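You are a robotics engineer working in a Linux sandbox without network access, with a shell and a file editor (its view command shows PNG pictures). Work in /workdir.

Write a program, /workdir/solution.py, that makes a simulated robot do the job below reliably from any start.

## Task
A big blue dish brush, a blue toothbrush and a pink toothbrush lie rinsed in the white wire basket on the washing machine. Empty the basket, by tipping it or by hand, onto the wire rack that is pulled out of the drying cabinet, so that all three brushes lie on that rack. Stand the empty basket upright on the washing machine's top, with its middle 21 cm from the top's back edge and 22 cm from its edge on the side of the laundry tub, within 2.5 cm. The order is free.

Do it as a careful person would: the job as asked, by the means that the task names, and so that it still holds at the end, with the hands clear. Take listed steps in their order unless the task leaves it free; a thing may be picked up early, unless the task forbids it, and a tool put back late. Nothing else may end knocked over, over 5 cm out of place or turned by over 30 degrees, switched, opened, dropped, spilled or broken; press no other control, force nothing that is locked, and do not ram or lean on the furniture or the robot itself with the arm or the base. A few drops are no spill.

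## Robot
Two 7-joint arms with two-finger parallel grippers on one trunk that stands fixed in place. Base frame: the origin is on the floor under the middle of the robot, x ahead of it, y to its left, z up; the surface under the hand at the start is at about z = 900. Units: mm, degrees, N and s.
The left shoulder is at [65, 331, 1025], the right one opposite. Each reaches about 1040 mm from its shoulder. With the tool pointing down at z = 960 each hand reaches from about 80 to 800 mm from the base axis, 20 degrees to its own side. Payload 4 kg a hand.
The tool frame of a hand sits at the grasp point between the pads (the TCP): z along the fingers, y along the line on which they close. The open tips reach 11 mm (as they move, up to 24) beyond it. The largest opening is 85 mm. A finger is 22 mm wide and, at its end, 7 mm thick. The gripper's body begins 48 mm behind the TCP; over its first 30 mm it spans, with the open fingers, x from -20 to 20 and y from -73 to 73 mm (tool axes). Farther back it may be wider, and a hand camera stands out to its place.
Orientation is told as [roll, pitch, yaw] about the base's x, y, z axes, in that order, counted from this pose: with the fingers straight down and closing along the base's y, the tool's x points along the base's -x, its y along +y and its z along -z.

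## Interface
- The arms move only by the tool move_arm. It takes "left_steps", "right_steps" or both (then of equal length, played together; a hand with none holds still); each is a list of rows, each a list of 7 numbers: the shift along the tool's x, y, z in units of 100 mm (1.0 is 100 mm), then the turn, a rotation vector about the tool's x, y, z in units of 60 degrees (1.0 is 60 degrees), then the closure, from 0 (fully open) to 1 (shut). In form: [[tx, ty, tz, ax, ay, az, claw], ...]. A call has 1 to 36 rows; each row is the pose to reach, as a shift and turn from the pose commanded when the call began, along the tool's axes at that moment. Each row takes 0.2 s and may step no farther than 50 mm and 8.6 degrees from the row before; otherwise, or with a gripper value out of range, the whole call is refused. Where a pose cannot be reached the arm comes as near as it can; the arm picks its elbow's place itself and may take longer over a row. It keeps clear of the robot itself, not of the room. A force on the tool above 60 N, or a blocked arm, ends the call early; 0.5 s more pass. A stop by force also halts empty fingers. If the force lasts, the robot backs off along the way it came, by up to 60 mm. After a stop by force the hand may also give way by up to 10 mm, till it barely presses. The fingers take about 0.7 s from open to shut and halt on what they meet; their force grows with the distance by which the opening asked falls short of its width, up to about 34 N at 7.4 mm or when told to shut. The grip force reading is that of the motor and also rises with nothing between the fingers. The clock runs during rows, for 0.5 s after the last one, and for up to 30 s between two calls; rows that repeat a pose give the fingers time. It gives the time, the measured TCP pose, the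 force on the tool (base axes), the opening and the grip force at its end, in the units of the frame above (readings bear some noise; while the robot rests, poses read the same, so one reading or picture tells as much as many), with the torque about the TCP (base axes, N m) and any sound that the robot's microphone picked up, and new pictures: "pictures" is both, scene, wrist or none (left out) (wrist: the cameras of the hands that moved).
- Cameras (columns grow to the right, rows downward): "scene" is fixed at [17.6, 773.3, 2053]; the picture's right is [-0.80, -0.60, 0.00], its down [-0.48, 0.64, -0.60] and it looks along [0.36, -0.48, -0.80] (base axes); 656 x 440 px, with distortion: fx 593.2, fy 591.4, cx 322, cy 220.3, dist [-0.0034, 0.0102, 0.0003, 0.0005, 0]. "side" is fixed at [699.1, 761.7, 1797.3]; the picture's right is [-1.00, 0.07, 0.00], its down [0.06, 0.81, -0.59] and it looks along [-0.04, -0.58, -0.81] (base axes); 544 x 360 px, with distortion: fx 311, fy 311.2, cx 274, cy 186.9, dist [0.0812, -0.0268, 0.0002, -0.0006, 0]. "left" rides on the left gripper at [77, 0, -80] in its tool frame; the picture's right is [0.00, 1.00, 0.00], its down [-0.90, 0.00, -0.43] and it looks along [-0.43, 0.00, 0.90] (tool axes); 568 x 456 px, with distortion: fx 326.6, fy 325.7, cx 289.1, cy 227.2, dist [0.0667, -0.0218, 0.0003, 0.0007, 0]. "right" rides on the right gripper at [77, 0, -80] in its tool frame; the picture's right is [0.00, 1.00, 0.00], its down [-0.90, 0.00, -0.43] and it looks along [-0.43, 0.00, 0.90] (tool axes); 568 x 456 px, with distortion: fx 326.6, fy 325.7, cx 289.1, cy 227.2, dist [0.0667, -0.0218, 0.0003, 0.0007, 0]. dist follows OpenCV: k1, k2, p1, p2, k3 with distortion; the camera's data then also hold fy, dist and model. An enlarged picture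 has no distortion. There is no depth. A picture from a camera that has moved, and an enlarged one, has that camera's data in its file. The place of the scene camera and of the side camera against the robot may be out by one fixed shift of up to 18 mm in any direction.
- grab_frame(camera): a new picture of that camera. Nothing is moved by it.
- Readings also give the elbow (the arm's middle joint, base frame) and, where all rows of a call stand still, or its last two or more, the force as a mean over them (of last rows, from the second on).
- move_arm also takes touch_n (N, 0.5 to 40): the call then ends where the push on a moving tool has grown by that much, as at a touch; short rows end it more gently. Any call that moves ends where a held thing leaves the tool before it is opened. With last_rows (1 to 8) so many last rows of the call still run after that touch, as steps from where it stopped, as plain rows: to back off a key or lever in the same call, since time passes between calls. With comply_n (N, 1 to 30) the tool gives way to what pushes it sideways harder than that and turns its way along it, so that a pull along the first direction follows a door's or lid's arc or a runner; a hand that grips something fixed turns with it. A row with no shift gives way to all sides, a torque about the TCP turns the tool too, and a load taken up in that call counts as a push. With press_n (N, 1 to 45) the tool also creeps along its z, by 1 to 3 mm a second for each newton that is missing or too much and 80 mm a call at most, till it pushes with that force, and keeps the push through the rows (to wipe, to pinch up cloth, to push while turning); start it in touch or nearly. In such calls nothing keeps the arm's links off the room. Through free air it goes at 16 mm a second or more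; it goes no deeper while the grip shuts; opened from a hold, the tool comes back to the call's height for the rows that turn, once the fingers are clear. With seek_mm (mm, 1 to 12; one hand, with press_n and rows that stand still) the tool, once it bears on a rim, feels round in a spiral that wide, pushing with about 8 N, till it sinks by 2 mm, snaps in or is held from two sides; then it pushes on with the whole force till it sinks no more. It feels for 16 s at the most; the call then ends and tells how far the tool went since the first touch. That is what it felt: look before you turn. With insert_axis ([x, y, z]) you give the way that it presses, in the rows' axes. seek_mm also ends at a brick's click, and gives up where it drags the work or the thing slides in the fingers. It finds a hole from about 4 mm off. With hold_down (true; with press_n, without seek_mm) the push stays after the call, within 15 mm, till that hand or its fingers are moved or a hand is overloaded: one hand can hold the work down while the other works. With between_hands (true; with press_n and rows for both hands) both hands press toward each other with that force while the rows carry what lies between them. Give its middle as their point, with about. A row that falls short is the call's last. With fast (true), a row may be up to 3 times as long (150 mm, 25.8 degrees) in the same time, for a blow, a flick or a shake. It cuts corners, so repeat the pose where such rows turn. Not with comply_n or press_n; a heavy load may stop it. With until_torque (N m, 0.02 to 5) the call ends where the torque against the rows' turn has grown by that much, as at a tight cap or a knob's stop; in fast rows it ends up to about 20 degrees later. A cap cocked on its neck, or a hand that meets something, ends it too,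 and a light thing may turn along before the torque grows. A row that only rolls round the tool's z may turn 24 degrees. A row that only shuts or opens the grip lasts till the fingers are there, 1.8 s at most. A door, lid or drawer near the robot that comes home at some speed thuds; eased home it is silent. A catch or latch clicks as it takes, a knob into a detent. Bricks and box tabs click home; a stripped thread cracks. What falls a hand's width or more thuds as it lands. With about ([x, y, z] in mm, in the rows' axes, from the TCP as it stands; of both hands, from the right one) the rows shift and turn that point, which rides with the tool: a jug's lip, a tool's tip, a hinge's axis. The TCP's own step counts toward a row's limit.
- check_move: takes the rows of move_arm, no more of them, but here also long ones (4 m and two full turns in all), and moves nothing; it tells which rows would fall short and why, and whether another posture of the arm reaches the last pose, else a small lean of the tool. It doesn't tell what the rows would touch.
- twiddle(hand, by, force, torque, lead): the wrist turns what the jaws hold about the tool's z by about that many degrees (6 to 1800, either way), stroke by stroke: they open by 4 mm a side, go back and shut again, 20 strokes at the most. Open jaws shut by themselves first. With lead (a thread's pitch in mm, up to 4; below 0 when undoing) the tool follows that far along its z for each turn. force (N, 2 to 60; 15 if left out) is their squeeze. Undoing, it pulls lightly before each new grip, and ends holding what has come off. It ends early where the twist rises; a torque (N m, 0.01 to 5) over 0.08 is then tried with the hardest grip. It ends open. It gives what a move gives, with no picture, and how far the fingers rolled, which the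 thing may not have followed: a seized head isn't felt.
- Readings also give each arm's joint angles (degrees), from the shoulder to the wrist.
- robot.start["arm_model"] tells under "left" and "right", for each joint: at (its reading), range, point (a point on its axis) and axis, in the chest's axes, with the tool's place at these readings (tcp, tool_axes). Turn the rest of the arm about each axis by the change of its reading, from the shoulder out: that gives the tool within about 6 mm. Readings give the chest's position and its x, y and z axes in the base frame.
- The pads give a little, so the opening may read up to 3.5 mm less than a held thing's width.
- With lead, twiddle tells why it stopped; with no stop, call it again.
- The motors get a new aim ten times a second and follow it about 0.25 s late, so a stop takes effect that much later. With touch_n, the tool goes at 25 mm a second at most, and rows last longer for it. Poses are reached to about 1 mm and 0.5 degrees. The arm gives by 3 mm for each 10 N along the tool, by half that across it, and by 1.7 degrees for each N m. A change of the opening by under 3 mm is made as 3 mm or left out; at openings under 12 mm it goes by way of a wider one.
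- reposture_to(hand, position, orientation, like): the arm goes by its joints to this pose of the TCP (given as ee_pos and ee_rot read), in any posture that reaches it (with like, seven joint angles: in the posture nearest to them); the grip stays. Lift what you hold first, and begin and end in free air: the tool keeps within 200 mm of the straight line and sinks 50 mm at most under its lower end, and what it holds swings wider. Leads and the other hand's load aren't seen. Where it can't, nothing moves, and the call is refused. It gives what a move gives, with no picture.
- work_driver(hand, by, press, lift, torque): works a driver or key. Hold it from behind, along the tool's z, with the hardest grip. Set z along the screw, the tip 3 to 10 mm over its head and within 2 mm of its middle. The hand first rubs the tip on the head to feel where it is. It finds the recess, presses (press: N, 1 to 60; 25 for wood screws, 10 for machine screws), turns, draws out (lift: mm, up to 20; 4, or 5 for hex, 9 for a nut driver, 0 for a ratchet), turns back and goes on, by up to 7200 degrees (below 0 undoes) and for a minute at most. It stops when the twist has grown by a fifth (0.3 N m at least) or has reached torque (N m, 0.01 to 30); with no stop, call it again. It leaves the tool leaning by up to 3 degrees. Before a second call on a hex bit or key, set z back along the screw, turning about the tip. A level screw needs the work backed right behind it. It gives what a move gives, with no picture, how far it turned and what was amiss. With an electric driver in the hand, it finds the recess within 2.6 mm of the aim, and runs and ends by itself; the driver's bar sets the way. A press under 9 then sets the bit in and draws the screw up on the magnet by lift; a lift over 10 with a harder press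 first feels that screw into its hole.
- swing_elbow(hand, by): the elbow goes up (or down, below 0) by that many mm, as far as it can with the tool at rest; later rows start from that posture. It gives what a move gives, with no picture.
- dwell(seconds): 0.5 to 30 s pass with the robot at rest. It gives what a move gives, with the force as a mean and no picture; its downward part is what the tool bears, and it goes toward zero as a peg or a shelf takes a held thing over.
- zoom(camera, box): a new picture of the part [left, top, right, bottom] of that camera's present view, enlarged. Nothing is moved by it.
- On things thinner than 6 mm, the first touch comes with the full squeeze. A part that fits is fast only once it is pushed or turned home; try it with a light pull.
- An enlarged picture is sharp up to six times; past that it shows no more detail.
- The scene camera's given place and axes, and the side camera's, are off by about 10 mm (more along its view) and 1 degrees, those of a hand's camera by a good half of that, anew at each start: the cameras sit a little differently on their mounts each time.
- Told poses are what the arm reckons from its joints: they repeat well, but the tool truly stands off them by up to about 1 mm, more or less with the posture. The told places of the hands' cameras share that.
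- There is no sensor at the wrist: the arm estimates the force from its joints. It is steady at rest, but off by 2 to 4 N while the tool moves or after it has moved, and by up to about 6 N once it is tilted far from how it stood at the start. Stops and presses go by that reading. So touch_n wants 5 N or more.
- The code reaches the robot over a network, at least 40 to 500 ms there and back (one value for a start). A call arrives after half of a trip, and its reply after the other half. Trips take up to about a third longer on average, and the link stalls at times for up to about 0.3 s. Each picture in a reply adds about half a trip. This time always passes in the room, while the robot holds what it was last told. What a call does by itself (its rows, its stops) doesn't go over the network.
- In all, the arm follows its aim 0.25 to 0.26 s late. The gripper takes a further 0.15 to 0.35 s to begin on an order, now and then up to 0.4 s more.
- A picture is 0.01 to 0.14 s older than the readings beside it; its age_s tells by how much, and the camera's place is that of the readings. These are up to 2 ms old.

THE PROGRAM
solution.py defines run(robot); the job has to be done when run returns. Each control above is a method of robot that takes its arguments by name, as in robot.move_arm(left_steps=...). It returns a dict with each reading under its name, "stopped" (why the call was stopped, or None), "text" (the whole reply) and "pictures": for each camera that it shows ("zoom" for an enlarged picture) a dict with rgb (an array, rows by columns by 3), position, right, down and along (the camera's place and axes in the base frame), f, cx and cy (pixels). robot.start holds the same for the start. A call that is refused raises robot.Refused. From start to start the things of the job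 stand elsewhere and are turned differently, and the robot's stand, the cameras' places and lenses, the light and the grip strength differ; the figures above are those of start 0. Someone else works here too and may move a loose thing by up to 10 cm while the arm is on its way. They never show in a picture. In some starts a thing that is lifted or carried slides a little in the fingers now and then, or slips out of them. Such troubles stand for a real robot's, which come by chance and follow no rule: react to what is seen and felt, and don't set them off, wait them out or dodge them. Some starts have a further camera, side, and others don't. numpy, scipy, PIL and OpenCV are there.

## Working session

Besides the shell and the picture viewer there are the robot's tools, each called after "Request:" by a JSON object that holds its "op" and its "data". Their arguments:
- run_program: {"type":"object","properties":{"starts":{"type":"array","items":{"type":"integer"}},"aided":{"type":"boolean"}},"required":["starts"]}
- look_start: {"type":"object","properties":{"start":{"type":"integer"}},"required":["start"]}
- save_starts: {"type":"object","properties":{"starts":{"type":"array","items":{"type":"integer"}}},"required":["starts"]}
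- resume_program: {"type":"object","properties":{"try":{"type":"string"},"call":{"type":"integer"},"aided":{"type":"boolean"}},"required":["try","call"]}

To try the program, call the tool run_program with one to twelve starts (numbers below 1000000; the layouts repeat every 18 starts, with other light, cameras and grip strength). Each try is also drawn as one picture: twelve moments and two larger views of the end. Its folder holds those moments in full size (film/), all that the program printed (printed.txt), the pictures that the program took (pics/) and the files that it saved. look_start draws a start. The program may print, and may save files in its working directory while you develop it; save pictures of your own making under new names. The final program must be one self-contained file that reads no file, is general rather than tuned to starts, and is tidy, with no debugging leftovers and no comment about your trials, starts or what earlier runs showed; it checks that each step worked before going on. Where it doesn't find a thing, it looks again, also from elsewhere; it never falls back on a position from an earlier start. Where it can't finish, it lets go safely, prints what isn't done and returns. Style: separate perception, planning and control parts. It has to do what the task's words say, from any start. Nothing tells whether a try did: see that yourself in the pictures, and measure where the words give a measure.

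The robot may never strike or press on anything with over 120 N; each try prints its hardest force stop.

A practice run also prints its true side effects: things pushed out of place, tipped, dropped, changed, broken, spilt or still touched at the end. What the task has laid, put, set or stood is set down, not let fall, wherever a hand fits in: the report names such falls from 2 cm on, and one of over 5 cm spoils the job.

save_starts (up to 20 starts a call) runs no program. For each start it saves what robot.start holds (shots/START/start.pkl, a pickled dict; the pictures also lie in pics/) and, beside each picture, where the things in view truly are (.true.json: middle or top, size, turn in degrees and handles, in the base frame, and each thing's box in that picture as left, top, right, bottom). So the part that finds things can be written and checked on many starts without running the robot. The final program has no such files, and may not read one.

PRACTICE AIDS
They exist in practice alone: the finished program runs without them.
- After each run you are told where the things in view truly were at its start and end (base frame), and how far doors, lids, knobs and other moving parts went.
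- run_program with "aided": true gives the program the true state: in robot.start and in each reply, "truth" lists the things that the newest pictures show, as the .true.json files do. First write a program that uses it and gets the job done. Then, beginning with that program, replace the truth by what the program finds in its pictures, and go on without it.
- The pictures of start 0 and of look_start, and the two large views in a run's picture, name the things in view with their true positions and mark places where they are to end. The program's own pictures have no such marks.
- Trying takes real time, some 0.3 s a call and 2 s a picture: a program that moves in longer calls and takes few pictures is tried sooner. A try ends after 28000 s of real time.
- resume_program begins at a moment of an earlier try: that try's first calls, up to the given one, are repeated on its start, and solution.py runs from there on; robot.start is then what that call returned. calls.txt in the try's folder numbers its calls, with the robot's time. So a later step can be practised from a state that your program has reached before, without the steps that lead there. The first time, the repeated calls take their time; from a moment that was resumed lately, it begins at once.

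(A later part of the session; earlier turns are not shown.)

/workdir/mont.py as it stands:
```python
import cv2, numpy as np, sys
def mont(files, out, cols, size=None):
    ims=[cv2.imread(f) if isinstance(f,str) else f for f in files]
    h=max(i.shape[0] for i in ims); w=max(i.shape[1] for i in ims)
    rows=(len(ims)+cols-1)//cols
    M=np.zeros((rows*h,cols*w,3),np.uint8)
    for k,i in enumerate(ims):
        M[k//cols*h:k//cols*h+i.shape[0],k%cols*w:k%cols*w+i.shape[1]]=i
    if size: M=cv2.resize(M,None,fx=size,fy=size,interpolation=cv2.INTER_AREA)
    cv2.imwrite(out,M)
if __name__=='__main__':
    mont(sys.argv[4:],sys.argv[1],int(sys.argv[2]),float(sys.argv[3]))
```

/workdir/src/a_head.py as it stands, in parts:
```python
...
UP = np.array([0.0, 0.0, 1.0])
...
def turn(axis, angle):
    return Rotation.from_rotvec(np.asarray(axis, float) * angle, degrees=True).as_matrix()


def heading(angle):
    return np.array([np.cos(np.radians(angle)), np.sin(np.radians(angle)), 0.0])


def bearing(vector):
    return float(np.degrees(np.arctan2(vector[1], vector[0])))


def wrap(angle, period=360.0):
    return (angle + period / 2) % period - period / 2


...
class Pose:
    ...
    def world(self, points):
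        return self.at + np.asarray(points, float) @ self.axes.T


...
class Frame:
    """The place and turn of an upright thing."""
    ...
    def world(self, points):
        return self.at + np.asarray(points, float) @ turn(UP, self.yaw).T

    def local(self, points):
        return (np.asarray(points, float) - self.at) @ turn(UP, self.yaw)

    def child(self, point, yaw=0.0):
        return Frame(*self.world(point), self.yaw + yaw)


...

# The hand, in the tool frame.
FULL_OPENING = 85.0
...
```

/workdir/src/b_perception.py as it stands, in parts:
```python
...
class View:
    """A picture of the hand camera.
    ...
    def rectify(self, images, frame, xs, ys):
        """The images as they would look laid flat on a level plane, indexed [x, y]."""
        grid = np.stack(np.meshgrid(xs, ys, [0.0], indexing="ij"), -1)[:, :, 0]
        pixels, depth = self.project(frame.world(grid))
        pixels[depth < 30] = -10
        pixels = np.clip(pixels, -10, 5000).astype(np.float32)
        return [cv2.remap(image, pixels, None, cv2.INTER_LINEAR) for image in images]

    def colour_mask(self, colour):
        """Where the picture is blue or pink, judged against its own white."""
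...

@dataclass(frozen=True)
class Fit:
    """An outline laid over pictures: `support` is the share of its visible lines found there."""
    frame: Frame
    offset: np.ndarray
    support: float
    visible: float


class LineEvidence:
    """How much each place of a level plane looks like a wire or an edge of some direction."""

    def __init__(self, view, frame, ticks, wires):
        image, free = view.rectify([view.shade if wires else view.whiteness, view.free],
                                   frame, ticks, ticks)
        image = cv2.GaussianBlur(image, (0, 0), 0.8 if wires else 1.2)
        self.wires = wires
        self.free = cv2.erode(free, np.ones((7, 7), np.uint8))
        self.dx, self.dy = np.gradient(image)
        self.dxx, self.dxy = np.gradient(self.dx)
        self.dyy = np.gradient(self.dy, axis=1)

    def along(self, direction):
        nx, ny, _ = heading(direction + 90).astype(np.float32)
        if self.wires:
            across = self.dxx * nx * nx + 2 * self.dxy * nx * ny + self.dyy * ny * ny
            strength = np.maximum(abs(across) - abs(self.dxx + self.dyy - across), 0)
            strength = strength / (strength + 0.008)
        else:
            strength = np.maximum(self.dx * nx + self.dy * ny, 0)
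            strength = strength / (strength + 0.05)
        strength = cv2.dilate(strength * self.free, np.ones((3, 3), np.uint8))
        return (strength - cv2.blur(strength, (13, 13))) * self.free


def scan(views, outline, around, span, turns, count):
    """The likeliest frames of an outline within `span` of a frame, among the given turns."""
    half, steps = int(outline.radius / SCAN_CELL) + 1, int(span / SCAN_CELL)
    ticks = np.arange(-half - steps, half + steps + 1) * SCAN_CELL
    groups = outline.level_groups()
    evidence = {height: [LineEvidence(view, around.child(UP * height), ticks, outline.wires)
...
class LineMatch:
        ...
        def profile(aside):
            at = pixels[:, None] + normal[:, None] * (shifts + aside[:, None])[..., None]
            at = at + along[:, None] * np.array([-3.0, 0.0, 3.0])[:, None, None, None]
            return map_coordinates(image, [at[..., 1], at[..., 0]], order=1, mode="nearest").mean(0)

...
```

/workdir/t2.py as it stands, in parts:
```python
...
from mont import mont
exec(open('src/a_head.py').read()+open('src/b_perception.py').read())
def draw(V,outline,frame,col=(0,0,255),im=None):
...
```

View /workdir/v/a.png

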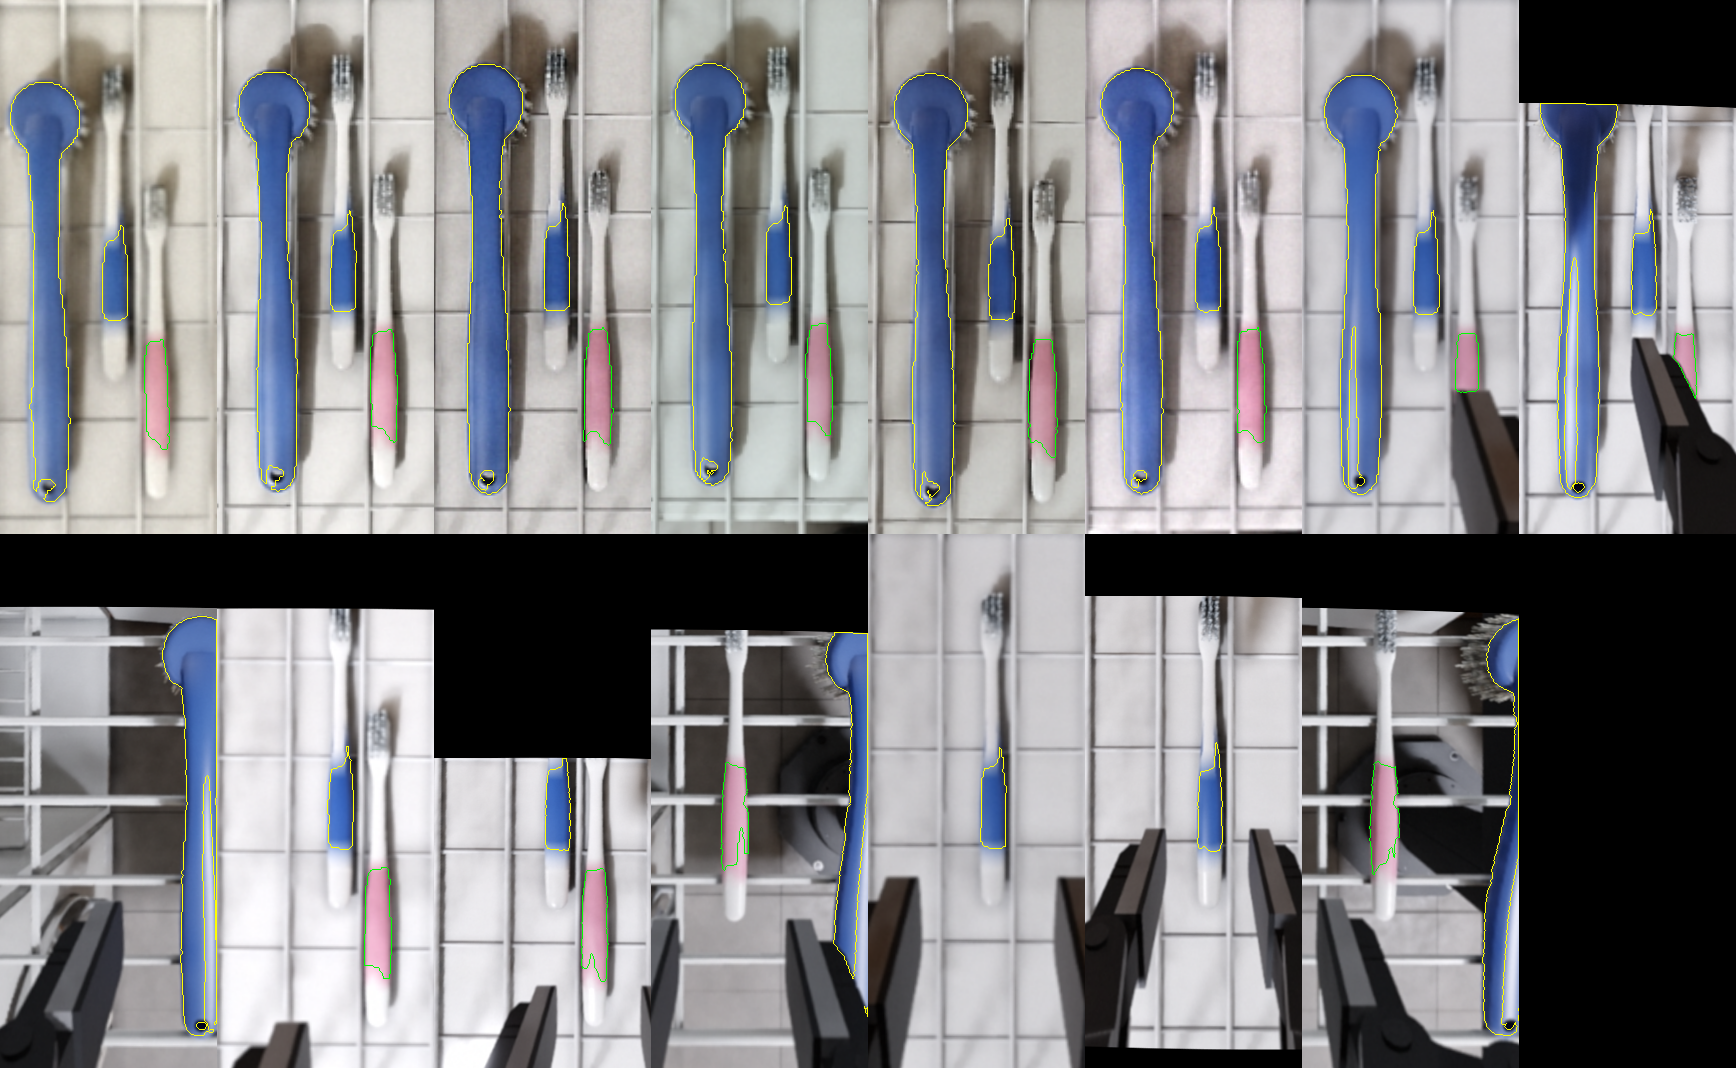

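```bash
cd /workdir; python3 - <<'E'
s=open('src/b_perception.py').read().rstrip()+'\n'
s+='''

def coloured_patches(view, brush, area, half, known):
    """The patches of a brush's colour on a level area that are none of the known brushes.

    Each is given by its points in the area's frame, a millimetre apart.
    """
    xs, ys = (np.arange(-h, h + 1.0) for h in half)
    mask, free = view.rectify([view.colour_mask(brush.colour), view.free],
                              area.child(UP * brush.handle_height), xs, ys)
    cells = np.argwhere(mask > 0.5)
    for other in known:
        if other.brush.colour == brush.colour:
            mask[tuple(cells[other.distance(area.world(np.c_[cells - half, 0 * cells[:, 0]])) < 5].T)] = 0
    mask = cv2.morphologyEx((mask > 0.5).astype(np.uint8), cv2.MORPH_CLOSE, disc(11))
    count, labels = cv2.connectedComponents(cv2.morphologyEx(mask, cv2.MORPH_OPEN, disc(5)))
    cut = set(labels[cv2.erode(free, disc(5)) < 0.5])
    patches = [np.argwhere(labels == label) - half for label in range(1, count) if label not in cut]
    return sorted(patches, key=len, reverse=True)


def disc(size):
    return cv2.getStructuringElement(cv2.MORPH_ELLIPSE, (size, size))


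def densest_strip(points, width):
    """The middle, direction and length of the straight strip that holds most of the points."""
    def fill(direction):
        across = points @ heading(direction + 90)[:2]
        counts = np.convolve(np.bincount(np.rint(across - across.min()).astype(int)), np.ones(width))
        return counts.max(), direction, across.min() + counts.argmax() - (width - 1) / 2

    _, direction, offset = max(fill(direction) for direction in range(0, 180, 3))
    strip = points[abs(points @ heading(direction + 90)[:2] - offset) < width / 2 + 5]
    middle = strip.mean(0)
    axis = np.linalg.eigh(np.cov(strip.T))[1][:, 1]
    first, last = np.percentile((strip - middle) @ axis, [0.5, 99.5])
    return middle + axis * (first + last) / 2, bearing(axis), last - first


def toward_bristles(view, brush, frame):
    """A toothbrush's frame, turned to where a white neck ends in dark, speckled bristles."""
    def likeness(turned):
        shade, free = view.rectify([view.shade, view.free], turned.child(UP * 8),
                                   np.arange(48.0, brush.head - 4), np.arange(-4.0, 5))
        neck, bristles = np.percentile(shade[:42, 3:6], 25), shade[-22:]
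        speckle = min(bristles.std(0).mean(), bristles.std(1).mean())
        return neck + free[-22:].min() * (np.clip(neck - bristles.mean(), 0, 0.4) + 3 * speckle)

    turns = np.r_[-10:11, 170:191]
    sc=[likeness(frame.child([0, 0, 0], yaw)) for yaw in turns]; DBG.append(round(float(abs(max(sc[:21])-max(sc[21:]))),2))
    return max((frame.child([0, 0, 0], yaw) for yaw in turns), key=likeness)


def find_brushes(view, area, half):
    """The brushes that lie in full view on a level area."""
    found = []
    for brush in BRUSHES:
        for points in coloured_patches(view, brush, area, half, found):
            if not 0.4 < len(points) / (brush.coloured * brush.width) < 1.7:
                continue
            middle, direction, length = densest_strip(points, brush.width)
            if not 0.65 < length / brush.coloured < 1.45 or len(points) / length > 1.6 * brush.width:
                continue
            frame = area.child([*middle, 0], direction)
            if brush is DISH_BRUSH:
                along, across = ((points - middle) @ turn(UP, direction)[:2, :2]).T
                if (along * (abs(across) > 0.6 * brush.width)).sum() < 0:
                    frame = frame.child([0, 0, 0], 180)
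            else:
                frame = toward_bristles(view, brush, frame)
            found.append(Lying(brush, frame))
            break
    return {lying.brush: lying for lying in found}


def sideways_error(view, lying):
    """How far to its left a brush lies of where it was taken to be; None if it isn't there."""
    brush, slack = lying.brush, 7
    xs = np.arange(-0.4 * brush.coloured, 0.4 * brush.coloured)
    ys = np.arange(-brush.width / 2 - slack, brush.width / 2 + slack + 0.1, 0.5)
    mask, free = view.rectify([view.colour_mask(brush.colour), view.free],
                              lying.frame.child(UP * brush.handle_height), xs, ys)
    seen = (free * (abs(ys) < brush.width / 2)).sum(1) > 1.2 * brush.width
    rows = (mask > 0.5)[seen]
    rows = rows[rows.sum(1) > 0.5 * brush.width]
    if len(rows) < max(12, 0.7 * seen.sum()):
        return None
    return float(np.median(ys[rows.argmax(1)] + ys[::-1][rows[:, ::-1].argmax(1)]) / 2)
'''
open('src/b_perception.py','w').write(s)
s=open('src/a_head.py').read()
a=s.index('@dataclass(frozen=True)\nclass Brush'); b=s.index('# The hand, in the tool frame.')
s=s[:a]+'''@dataclass(frozen=True)
class Brush:
    """The build of a brush. Places count from the middle of its coloured part toward the head.

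    `profile` gives the width at places from tail to head; `grip` is the place to hold it by.
    """
    name: str
    colour: str
    coloured: float
    width: int
    handle_height: float
    top: float
    grip: float
    profile: tuple

    @property
    def tail(self):
        return self.profile[0][0]

    @property
    def head(self):
        return self.profile[-1][0]


TOOTHBRUSH_PROFILE = ((-62, 11), (-30, 15), (15, 15), (55, 8), (90, 8), (100, 13), (131, 13))
DISH_BRUSH = Brush("dish brush", "blue", 250, 22, 20, 39, 5,
                   ((-125, 20), (-50, 24), (65, 19), (80, 50), (125, 50)))
PINK_BRUSH = Brush("pink toothbrush", "pink", 65, 15, 5, 12, 10, TOOTHBRUSH_PROFILE)
BLUE_BRUSH = Brush("blue toothbrush", "blue", 52, 15, 5, 12, 10, TOOTHBRUSH_PROFILE)
BRUSHES = (DISH_BRUSH, PINK_BRUSH, BLUE_BRUSH)


@dataclass(frozen=True)
class Lying:
    """A brush as it lies: the frame is on its support, with x toward the head."""
    brush: Brush
    frame: Frame

    def spine(self):
        places = np.linspace(self.brush.tail, self.brush.head, 25)
        return self.frame.world(np.outer(places, [1, 0, 0]))

    def distance(self, points):
        """The level distance of points from the brush."""
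        along, across, _ = self.frame.local(points).T
        beside = abs(across) - np.interp(along, *zip(*self.brush.profile)) / 2
        return np.maximum(beside, np.maximum(self.brush.tail - along, along - self.brush.head))


'''+s[b:]
open('src/a_head.py','w').write(s)
E
cat > t3.py <<'E'
import pickle,time
DBG=[]
exec(open('src/a_head.py').read()+open('src/b_perception.py').read())
def show(tag,V,F,b,half=(330,330)):
    DBG.clear(); t=time.time(); f=find_brushes(V,F,np.array(half))
    print(tag,' | '.join(f"{k.name[:4]} {v.frame.x-b[0]:.0f},{v.frame.y-b[1]:.1f} {wrap(v.frame.yaw):.0f} e{sideways_error(V,v)}" for k,v in f.items()),DBG,round(time.time()-t,1))
for s in (1,3,7,9,10,11):
    L=pickle.load(open(f'runs/006_start{s}/log.pkl','rb')); P={l['tag']:l for l in L}
    t=P['B0']['truth']; t=t['things'] if isinstance(t,dict) else t
    b=[a for a in t if a['name']=='freezer basket'][0]['centre']
    for k in ('B0','S1','W0'): show(f'{s}{k}',View(P[k]['pic'],85),Frame(750,300,856,0),b)
    for k in ('R0','R1','R2'): 
        f=find_brushes(View(P[k]['pic'],85),Frame(450,-285,900,0),np.array([330,330]))
        if f: print('FALSE',s,k,f)
L=pickle.load(open('runs/005_start0/log.pkl','rb')); o=np.array([3.2,0.9,7.0,0.2,-0.2,0.5])
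for l in L:
    if l['tag'] in('pre','near'):
        V=View(l['pic'],l['state']['left_width'],o)
        show(l['tag'],V,Frame(727,361,856,0),(727,361))
        print('    ',[sideways_error(V,Lying(k,Frame(727+x,361+y,856,0))) for k,x,y in((DISH_BRUSH,0,35),(PINK_BRUSH,-64,-30),(BLUE_BRUSH,8,-5))])
    if l['tag'] in('put',): show('put',View(l['pic'],l['state']['left_width'],o),Frame(470,-285,900,0),(0,0))
E
python3 t3.py
```

```text
1B0 dish -5,39.3 1 e0.25 | pink -66,-24.2 177 e-0.5 | blue 3,0.8 1 e0.25 [0.16, 0.69] 0.8
1S1 dish -7,41.0 0 e0.0 | pink -66,-23.1 1 e0.125 | blue 3,1.9 2 e0.0 [0.42, 0.67] 0.6
1W0 dish -4,40.2 -1 e-0.5 [] 0.4
3B0 dish 1,33.1 0 e0.25 | pink -62,-30.3 177 e-0.25 | blue 9,-6.1 1 e0.0 [0.09, 0.56] 0.6
3S1 dish 1,30.8 -2 e0.0 | pink -58,-32.5 1 e0.0 | blue 11,-8.1 3 e0.125 [0.43, 0.77] 0.6
3W0  [] 0.4
7B0 dish 2,36.3 0 e0.0 | pink -61,-28.3 1 e0.0 | blue 12,-4.1 -1 e0.0 [0.1, 0.36] 0.7
7S1 dish 17,39.2 2 e-0.25 | pink -57,-27.8 1 e0.25 | blue 17,-2.8 170 e-0.125 [0.23, 0.01] 0.5
7W0 dish 2,34.6 -0 e0.0 | pink -60,-30.5 1 e0.25 | blue 11,-5.6 2 e0.125 [0.22, 0.63] 0.6
9B0 dish 5,32.6 0 e0.0 | pink -57,-31.0 177 e-0.25 | blue 13,-6.9 -1 e-0.25 [0.1, 0.6] 0.8
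9S1 dish 6,32.8 -1 e-0.5 | pink -53,-31.6 1 e0.25 | blue 17,-7.5 2 e0.125 [0.36, 0.84] 0.7
9W0  [] 0.5
10B0 dish -4,30.0 0 e0.0 | pink -68,-35.2 2 e0.25 | blue 6,-10.4 1 e0.25 [0.2, 0.6] 0.6
10S1 dish 4,25.1 -3 e0.0 | pink -64,-38.9 3 e0.0 | blue 8,-14.0 3 e-0.125 [0.26, 1.0] 0.5
10W0 pink -69,-40.6 2 e-0.125 | blue 2,-15.8 2 e0.0 [0.69, 1.16] 0.5
11B0 dish 1,35.2 1 e0.25 | pink -62,-29.9 177 e-0.25 | blue 10,-4.1 3 e0.0 [0.15, 0.69] 0.5
11S1 dish 1,34.8 -0 e0.0 | pink -58,-30.4 2 e0.25 | blue 13,-5.1 3 e0.25 [0.51, 0.89] 0.5
11W0 dish 1,32.2 -2 e0.25 [] 0.4
pre dish 1,34.4 -0 e0.0 | blue 8,-4.8 3 e0.125 [1.02] 0.7
     [-0.75, None, 0.25]
near blue 7,-5.3 2 e0.0 [0.03] 0.5
     [-1.25, None, -0.25]
put dish 279,-188.3 -90 e0.0 [] 0.4
pre pink -63,-26.8 -1 e0.0 | blue 7,-4.5 -174 e-0.25 [0.33, 0.18] 0.5
     [None, 3.5, 0.75]
near pink -64,-26.7 176 e-0.5 [0.25] 0.6
     [None, 3.5, 0.75]
put pink 350,-190.9 -93 e-0.375 [0.24] 0.7
pre blue 7,-5.5 2 e0.0 [0.92] 0.6
     [None, None, -0.5]
near blue 4,-5.4 -0 e0.25 [1.01] 0.5
     [None, None, -0.25]
put pink 350,-190.9 -92 e0.0 [0.17] 0.5
```

```bash
cd /workdir; python3 - <<'E'
s=open('src/b_perception.py').read()
a=s.index('    def likeness(turned):'); b=s.index('    turns = np.r_[-10:11')
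s=s[:a]+'''    def likeness(turned):
        shade, free = view.rectify([view.shade, view.free], turned.child(UP * 8),
                                   np.arange(48.0, brush.head - 4), np.arange(-11.0, 12))
        neck, head, beside = np.median(shade[:42, 10:13]), shade[-22:, 8:15], shade[-22:, [0, -1]]
        darkness = np.clip(min(neck, np.median(beside, 0).mean()) - head.mean(), 0, 0.4)
        speckle = min(head.std(0).mean(), head.std(1).mean())
        return 0.5 * neck + free[-22:].min() * (darkness + 2 * speckle)

'''+s[b:]
open('src/b_perception.py','w').write(s)
E
python3 t3.py | grep -v '^   '
```

```text
1B0 dish -5,39.3 1 e0.25 | pink -66,-24.2 9 e0.125 | blue 3,0.8 -3 e0.25 [0.28, 0.38] 0.6
1S1 dish -7,41.0 0 e0.0 | pink -66,-23.1 -2 e0.25 | blue 3,1.9 -4 e0.0 [0.18, 0.22] 0.6
1W0 dish -4,40.2 -1 e-0.5 [] 0.4
3B0 dish 1,33.1 0 e0.25 | pink -62,-30.3 -2 e0.25 | blue 9,-6.1 -172 e-0.125 [0.2, 0.01] 0.7
3S1 dish 1,30.8 -2 e0.0 | pink -58,-32.5 -2 e0.0 | blue 11,-8.1 4 e0.125 [0.23, 0.48] 0.7
3W0  [] 0.4
7B0 dish 2,36.3 0 e0.0 | pink -61,-28.3 176 e0.0 | blue 12,-4.1 -172 e-0.125 [0.06, 0.07] 0.7
7S1 dish 17,39.2 2 e-0.25 | pink -57,-27.8 178 e-0.25 | blue 17,-2.8 -3 e0.25 [0.08, 0.11] 0.6
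7W0 dish 2,34.6 -0 e0.0 | pink -60,-30.5 176 e-0.25 | blue 11,-5.6 5 e0.125 [0.02, 0.27] 0.7
9B0 dish 5,32.6 0 e0.0 | pink -57,-31.0 9 e0.25 | blue 13,-6.9 -3 e-0.25 [0.05, 0.17] 0.7
9S1 dish 6,32.8 -1 e-0.5 | pink -53,-31.6 10 e0.625 | blue 17,-7.5 3 e0.125 [0.31, 0.28] 0.7
9W0  [] 0.4
10B0 dish -4,30.0 0 e0.0 | pink -68,-35.2 176 e-0.375 | blue 6,-10.4 -2 e0.125 [0.04, 0.12] 0.7
10S1 dish 4,25.1 -3 e0.0 | pink -64,-38.9 177 e0.0 | blue 8,-14.0 4 e0.0 [0.08, 0.72] 0.7
10W0 pink -69,-40.6 2 e-0.125 | blue 2,-15.8 2 e0.0 [0.36, 0.66] 0.7
11B0 dish 1,35.2 1 e0.25 | pink -62,-29.9 10 e0.25 | blue 10,-4.1 -2 e0.0 [0.14, 0.21] 0.7
11S1 dish 1,34.8 -0 e0.0 | pink -58,-30.4 10 e0.5 | blue 13,-5.1 4 e0.25 [0.2, 0.14] 0.7
11W0 dish 1,32.2 -2 e0.25 [] 0.5
pre dish 1,34.4 -0 e0.0 | blue 8,-4.8 4 e0.25 [0.55] 0.7
near blue 7,-5.3 2 e0.0 [0.03] 0.7
put dish 279,-188.3 -90 e0.0 [] 0.5
pre pink -63,-26.8 9 e0.0 | blue 7,-4.5 -173 e-0.25 [0.41, 0.38] 0.6
near pink -64,-26.7 175 e-0.5 [0.16] 0.6
put pink 350,-190.9 -93 e-0.375 [0.13] 0.5
pre blue 7,-5.5 -0 e0.0 [0.61] 0.5
near blue 4,-5.4 -0 e0.25 [0.7] 0.5
put pink 350,-190.9 -92 e0.0 [0.08] 0.7
```

```bash
cd /workdir; cat > t4.py <<'E'
import pickle,time
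DBG=[]
exec(open('src/a_head.py').read()+open('src/b_perception.py').read())
from mont import mont
data=[]
def tb(view,brush,frame):
    F=[];Y=[]
    for yaw in np.r_[-10:11,170:191]:
        t=frame.child([0,0,0],yaw)
        sh,free=view.rectify([view.shade,view.free],t.child(UP*8),np.arange(48.,127),np.arange(-11.,12))
        neck=sh[14:46]; head=sh[-22:,7:16]; ok=free[-22:,7:16].min()
        prof=np.median(neck,0); c=prof[9:14].mean()
        nb=np.percentile(neck[:,9:14],25)
        sp=min(head.std(0).mean(),head.std(1).mean())
        res=head-head.mean(0)-head.mean(1)[:,None]+head.mean()
        hs=np.median(head)
        F.append([nb,ok*np.clip(nb-head.mean(),0,.4),ok*np.clip(nb-hs,0,.3),ok*min(sp,.2),ok*min(res.std(),.1),
          np.clip(c-min(prof[4:6].mean(),prof[17:19].mean()),0,.3),np.clip(c-max(prof[4:6].mean(),prof[17:19].mean()),-.2,.2),
          min(neck[:,9:14].std(),.3), min(prof[9:14].std(),.1), ok*np.clip(nb-np.percentile(head.mean(1),80),0,.25)])
        Y.append(wrap(t.yaw-TRUE[0]))
    data.append((TRUE[1]+brush.name[:4],np.array(F),np.array(Y))); return frame
toward_bristles=tb
for s in (1,3,7,9,10,11):
    L=pickle.load(open(f'runs/006_start{s}/log.pkl','rb')); P={l['tag']:l for l in L}
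    for k in ('B0','S1','W0'): TRUE=(0,f'{s}{k}'); find_brushes(View(P[k]['pic'],85),Frame(750,300,856,0),np.array([330,330]))
o=np.array([3.2,0.9,7.0,0.2,-0.2,0.5])
for l in pickle.load(open('runs/005_start0/log.pkl','rb'))+pickle.load(open('runs/004_start0/log.pkl','rb')):
    if l['tag'] in('pre','b0','b1','b2','b3','b4','b5','b6','b7'): TRUE=(0,l['tag']); find_brushes(View(l['pic'],l['state']['left_width'],o),Frame(727,361,856,0),np.array([330,330]))
    if l['tag'] in('put',): TRUE=(-91,'put'); find_brushes(View(l['pic'],l['state']['left_width'],o),Frame(470,-285,900,0),np.array([330,330]))
pickle.dump(data,open('v/feat.pkl','wb')); print(len(data))
E
python3 t4.py; cat > t5.py <<'E'
import pickle,numpy as np
np.set_printoptions(precision=2,suppress=True,linewidth=200)
D=pickle.load(open('v/feat.pkl','rb'))
def ev(w):
    m=[];a=[]
    for n,F,Y in D:
        s=F@w; t=abs(Y)<90; m.append(s[t].max()-s[~t].max()); a.append(abs(Y[t][s[t].argmax()]))
    return np.array(m),np.array(a)
n=D[0][1].shape[1]
for i in range(n):
    m,a=ev(np.eye(n)[i]); print(i,(m<=0).sum(),np.sort(m)[:4],np.median(m).round(2),a.mean().round(1))
import itertools
sc=np.array([np.vstack([d[1]-d[1].mean(0) for d in D])[:,i].std() for i in range(n)]);print(sc)
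R=[]
for idx in itertools.combinations(range(1,n),3):
  for ws in itertools.product((-1,.5,1,2),repeat=3):
    w=np.zeros(n); w[0]=.5/sc[0]; w[list(idx)]=np.array(ws)/sc[list(idx)]
    m,a=ev(w); R.append((np.sort(m)[:4].mean()/np.median(m) if np.median(m)>0 else -9,a.mean(),a.max(),w/w[0]))
R.sort(key=lambda r:-r[0])
for r in R[:12]: print(round(r[0],2),round(r[1],1),round(r[2],1),r[3])
E
python3 t5.py
```

```text
50
0 0 [0.   0.02 0.02 0.02] 0.06 1.2
1 9 [-0.16 -0.11 -0.05 -0.04] 0.19 1.5
2 15 [-0.03 -0.02  0.    0.  ] 0.17 1.6
3 8 [-0.11 -0.06 -0.01  0.  ] 0.05 6.6
4 27 [-0.1  -0.03 -0.02 -0.02] 0.0 6.8
5 26 [-0.04  0.    0.    0.  ] 0.0 6.5
6 0 [0.05 0.08 0.08 0.1 ] 0.18 0.9
7 10 [-0.18 -0.06 -0.05 -0.01] 0.11 6.0
8 17 [0. 0. 0. 0.] 0.02 5.8
9 8 [-0.16  0.    0.    0.  ] 0.15 1.5
[0.47 0.13 0.11 0.05 0.03 0.12 0.11 0.08 0.04 0.08]
0.69 1.0 2.7 [  1.     0.     0.     0.     0.    15.49  17.65 -12.04   0.     0.  ]
0.66 1.0 2.7 [  1.     0.     0.     0.     0.     7.74   8.82 -12.04   0.     0.  ]
0.66 0.9 2.4 [  1.     0.     0.     0.     0.     0.     4.41 -12.04  12.51   0.  ]
0.66 1.0 2.3 [  1.     0.     0.     0.     0.     3.87   8.82 -12.04   0.     0.  ]
0.65 1.0 2.3 [  1.     0.     0.     0.     0.     7.74  17.65 -12.04   0.     0.  ]
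0.63 1.2 2.9 [ 1.    0.    4.38  0.    0.   15.49 17.65  0.    0.    0.  ]
0.62 1.1 2.9 [  1.     0.     0.     0.     0.     7.74  17.65   0.   -25.02   0.  ]
0.62 1.0 2.3 [  1.     0.     0.     0.     0.     3.87  17.65 -12.04   0.     0.  ]
0.61 1.2 10.7 [  1.     0.     0.     0.     0.    15.49   8.82 -12.04   0.     0.  ]
0.6 1.1 2.9 [ 1.    0.    0.    0.    0.    7.74 17.65  0.    0.    5.67]
0.6 1.1 2.9 [ 1.    3.56  0.    0.    0.   15.49 17.65  0.    0.    0.  ]
0.6 1.1 2.9 [ 1.    0.    0.    0.    0.   15.49 17.65  0.    0.    5.67]
```

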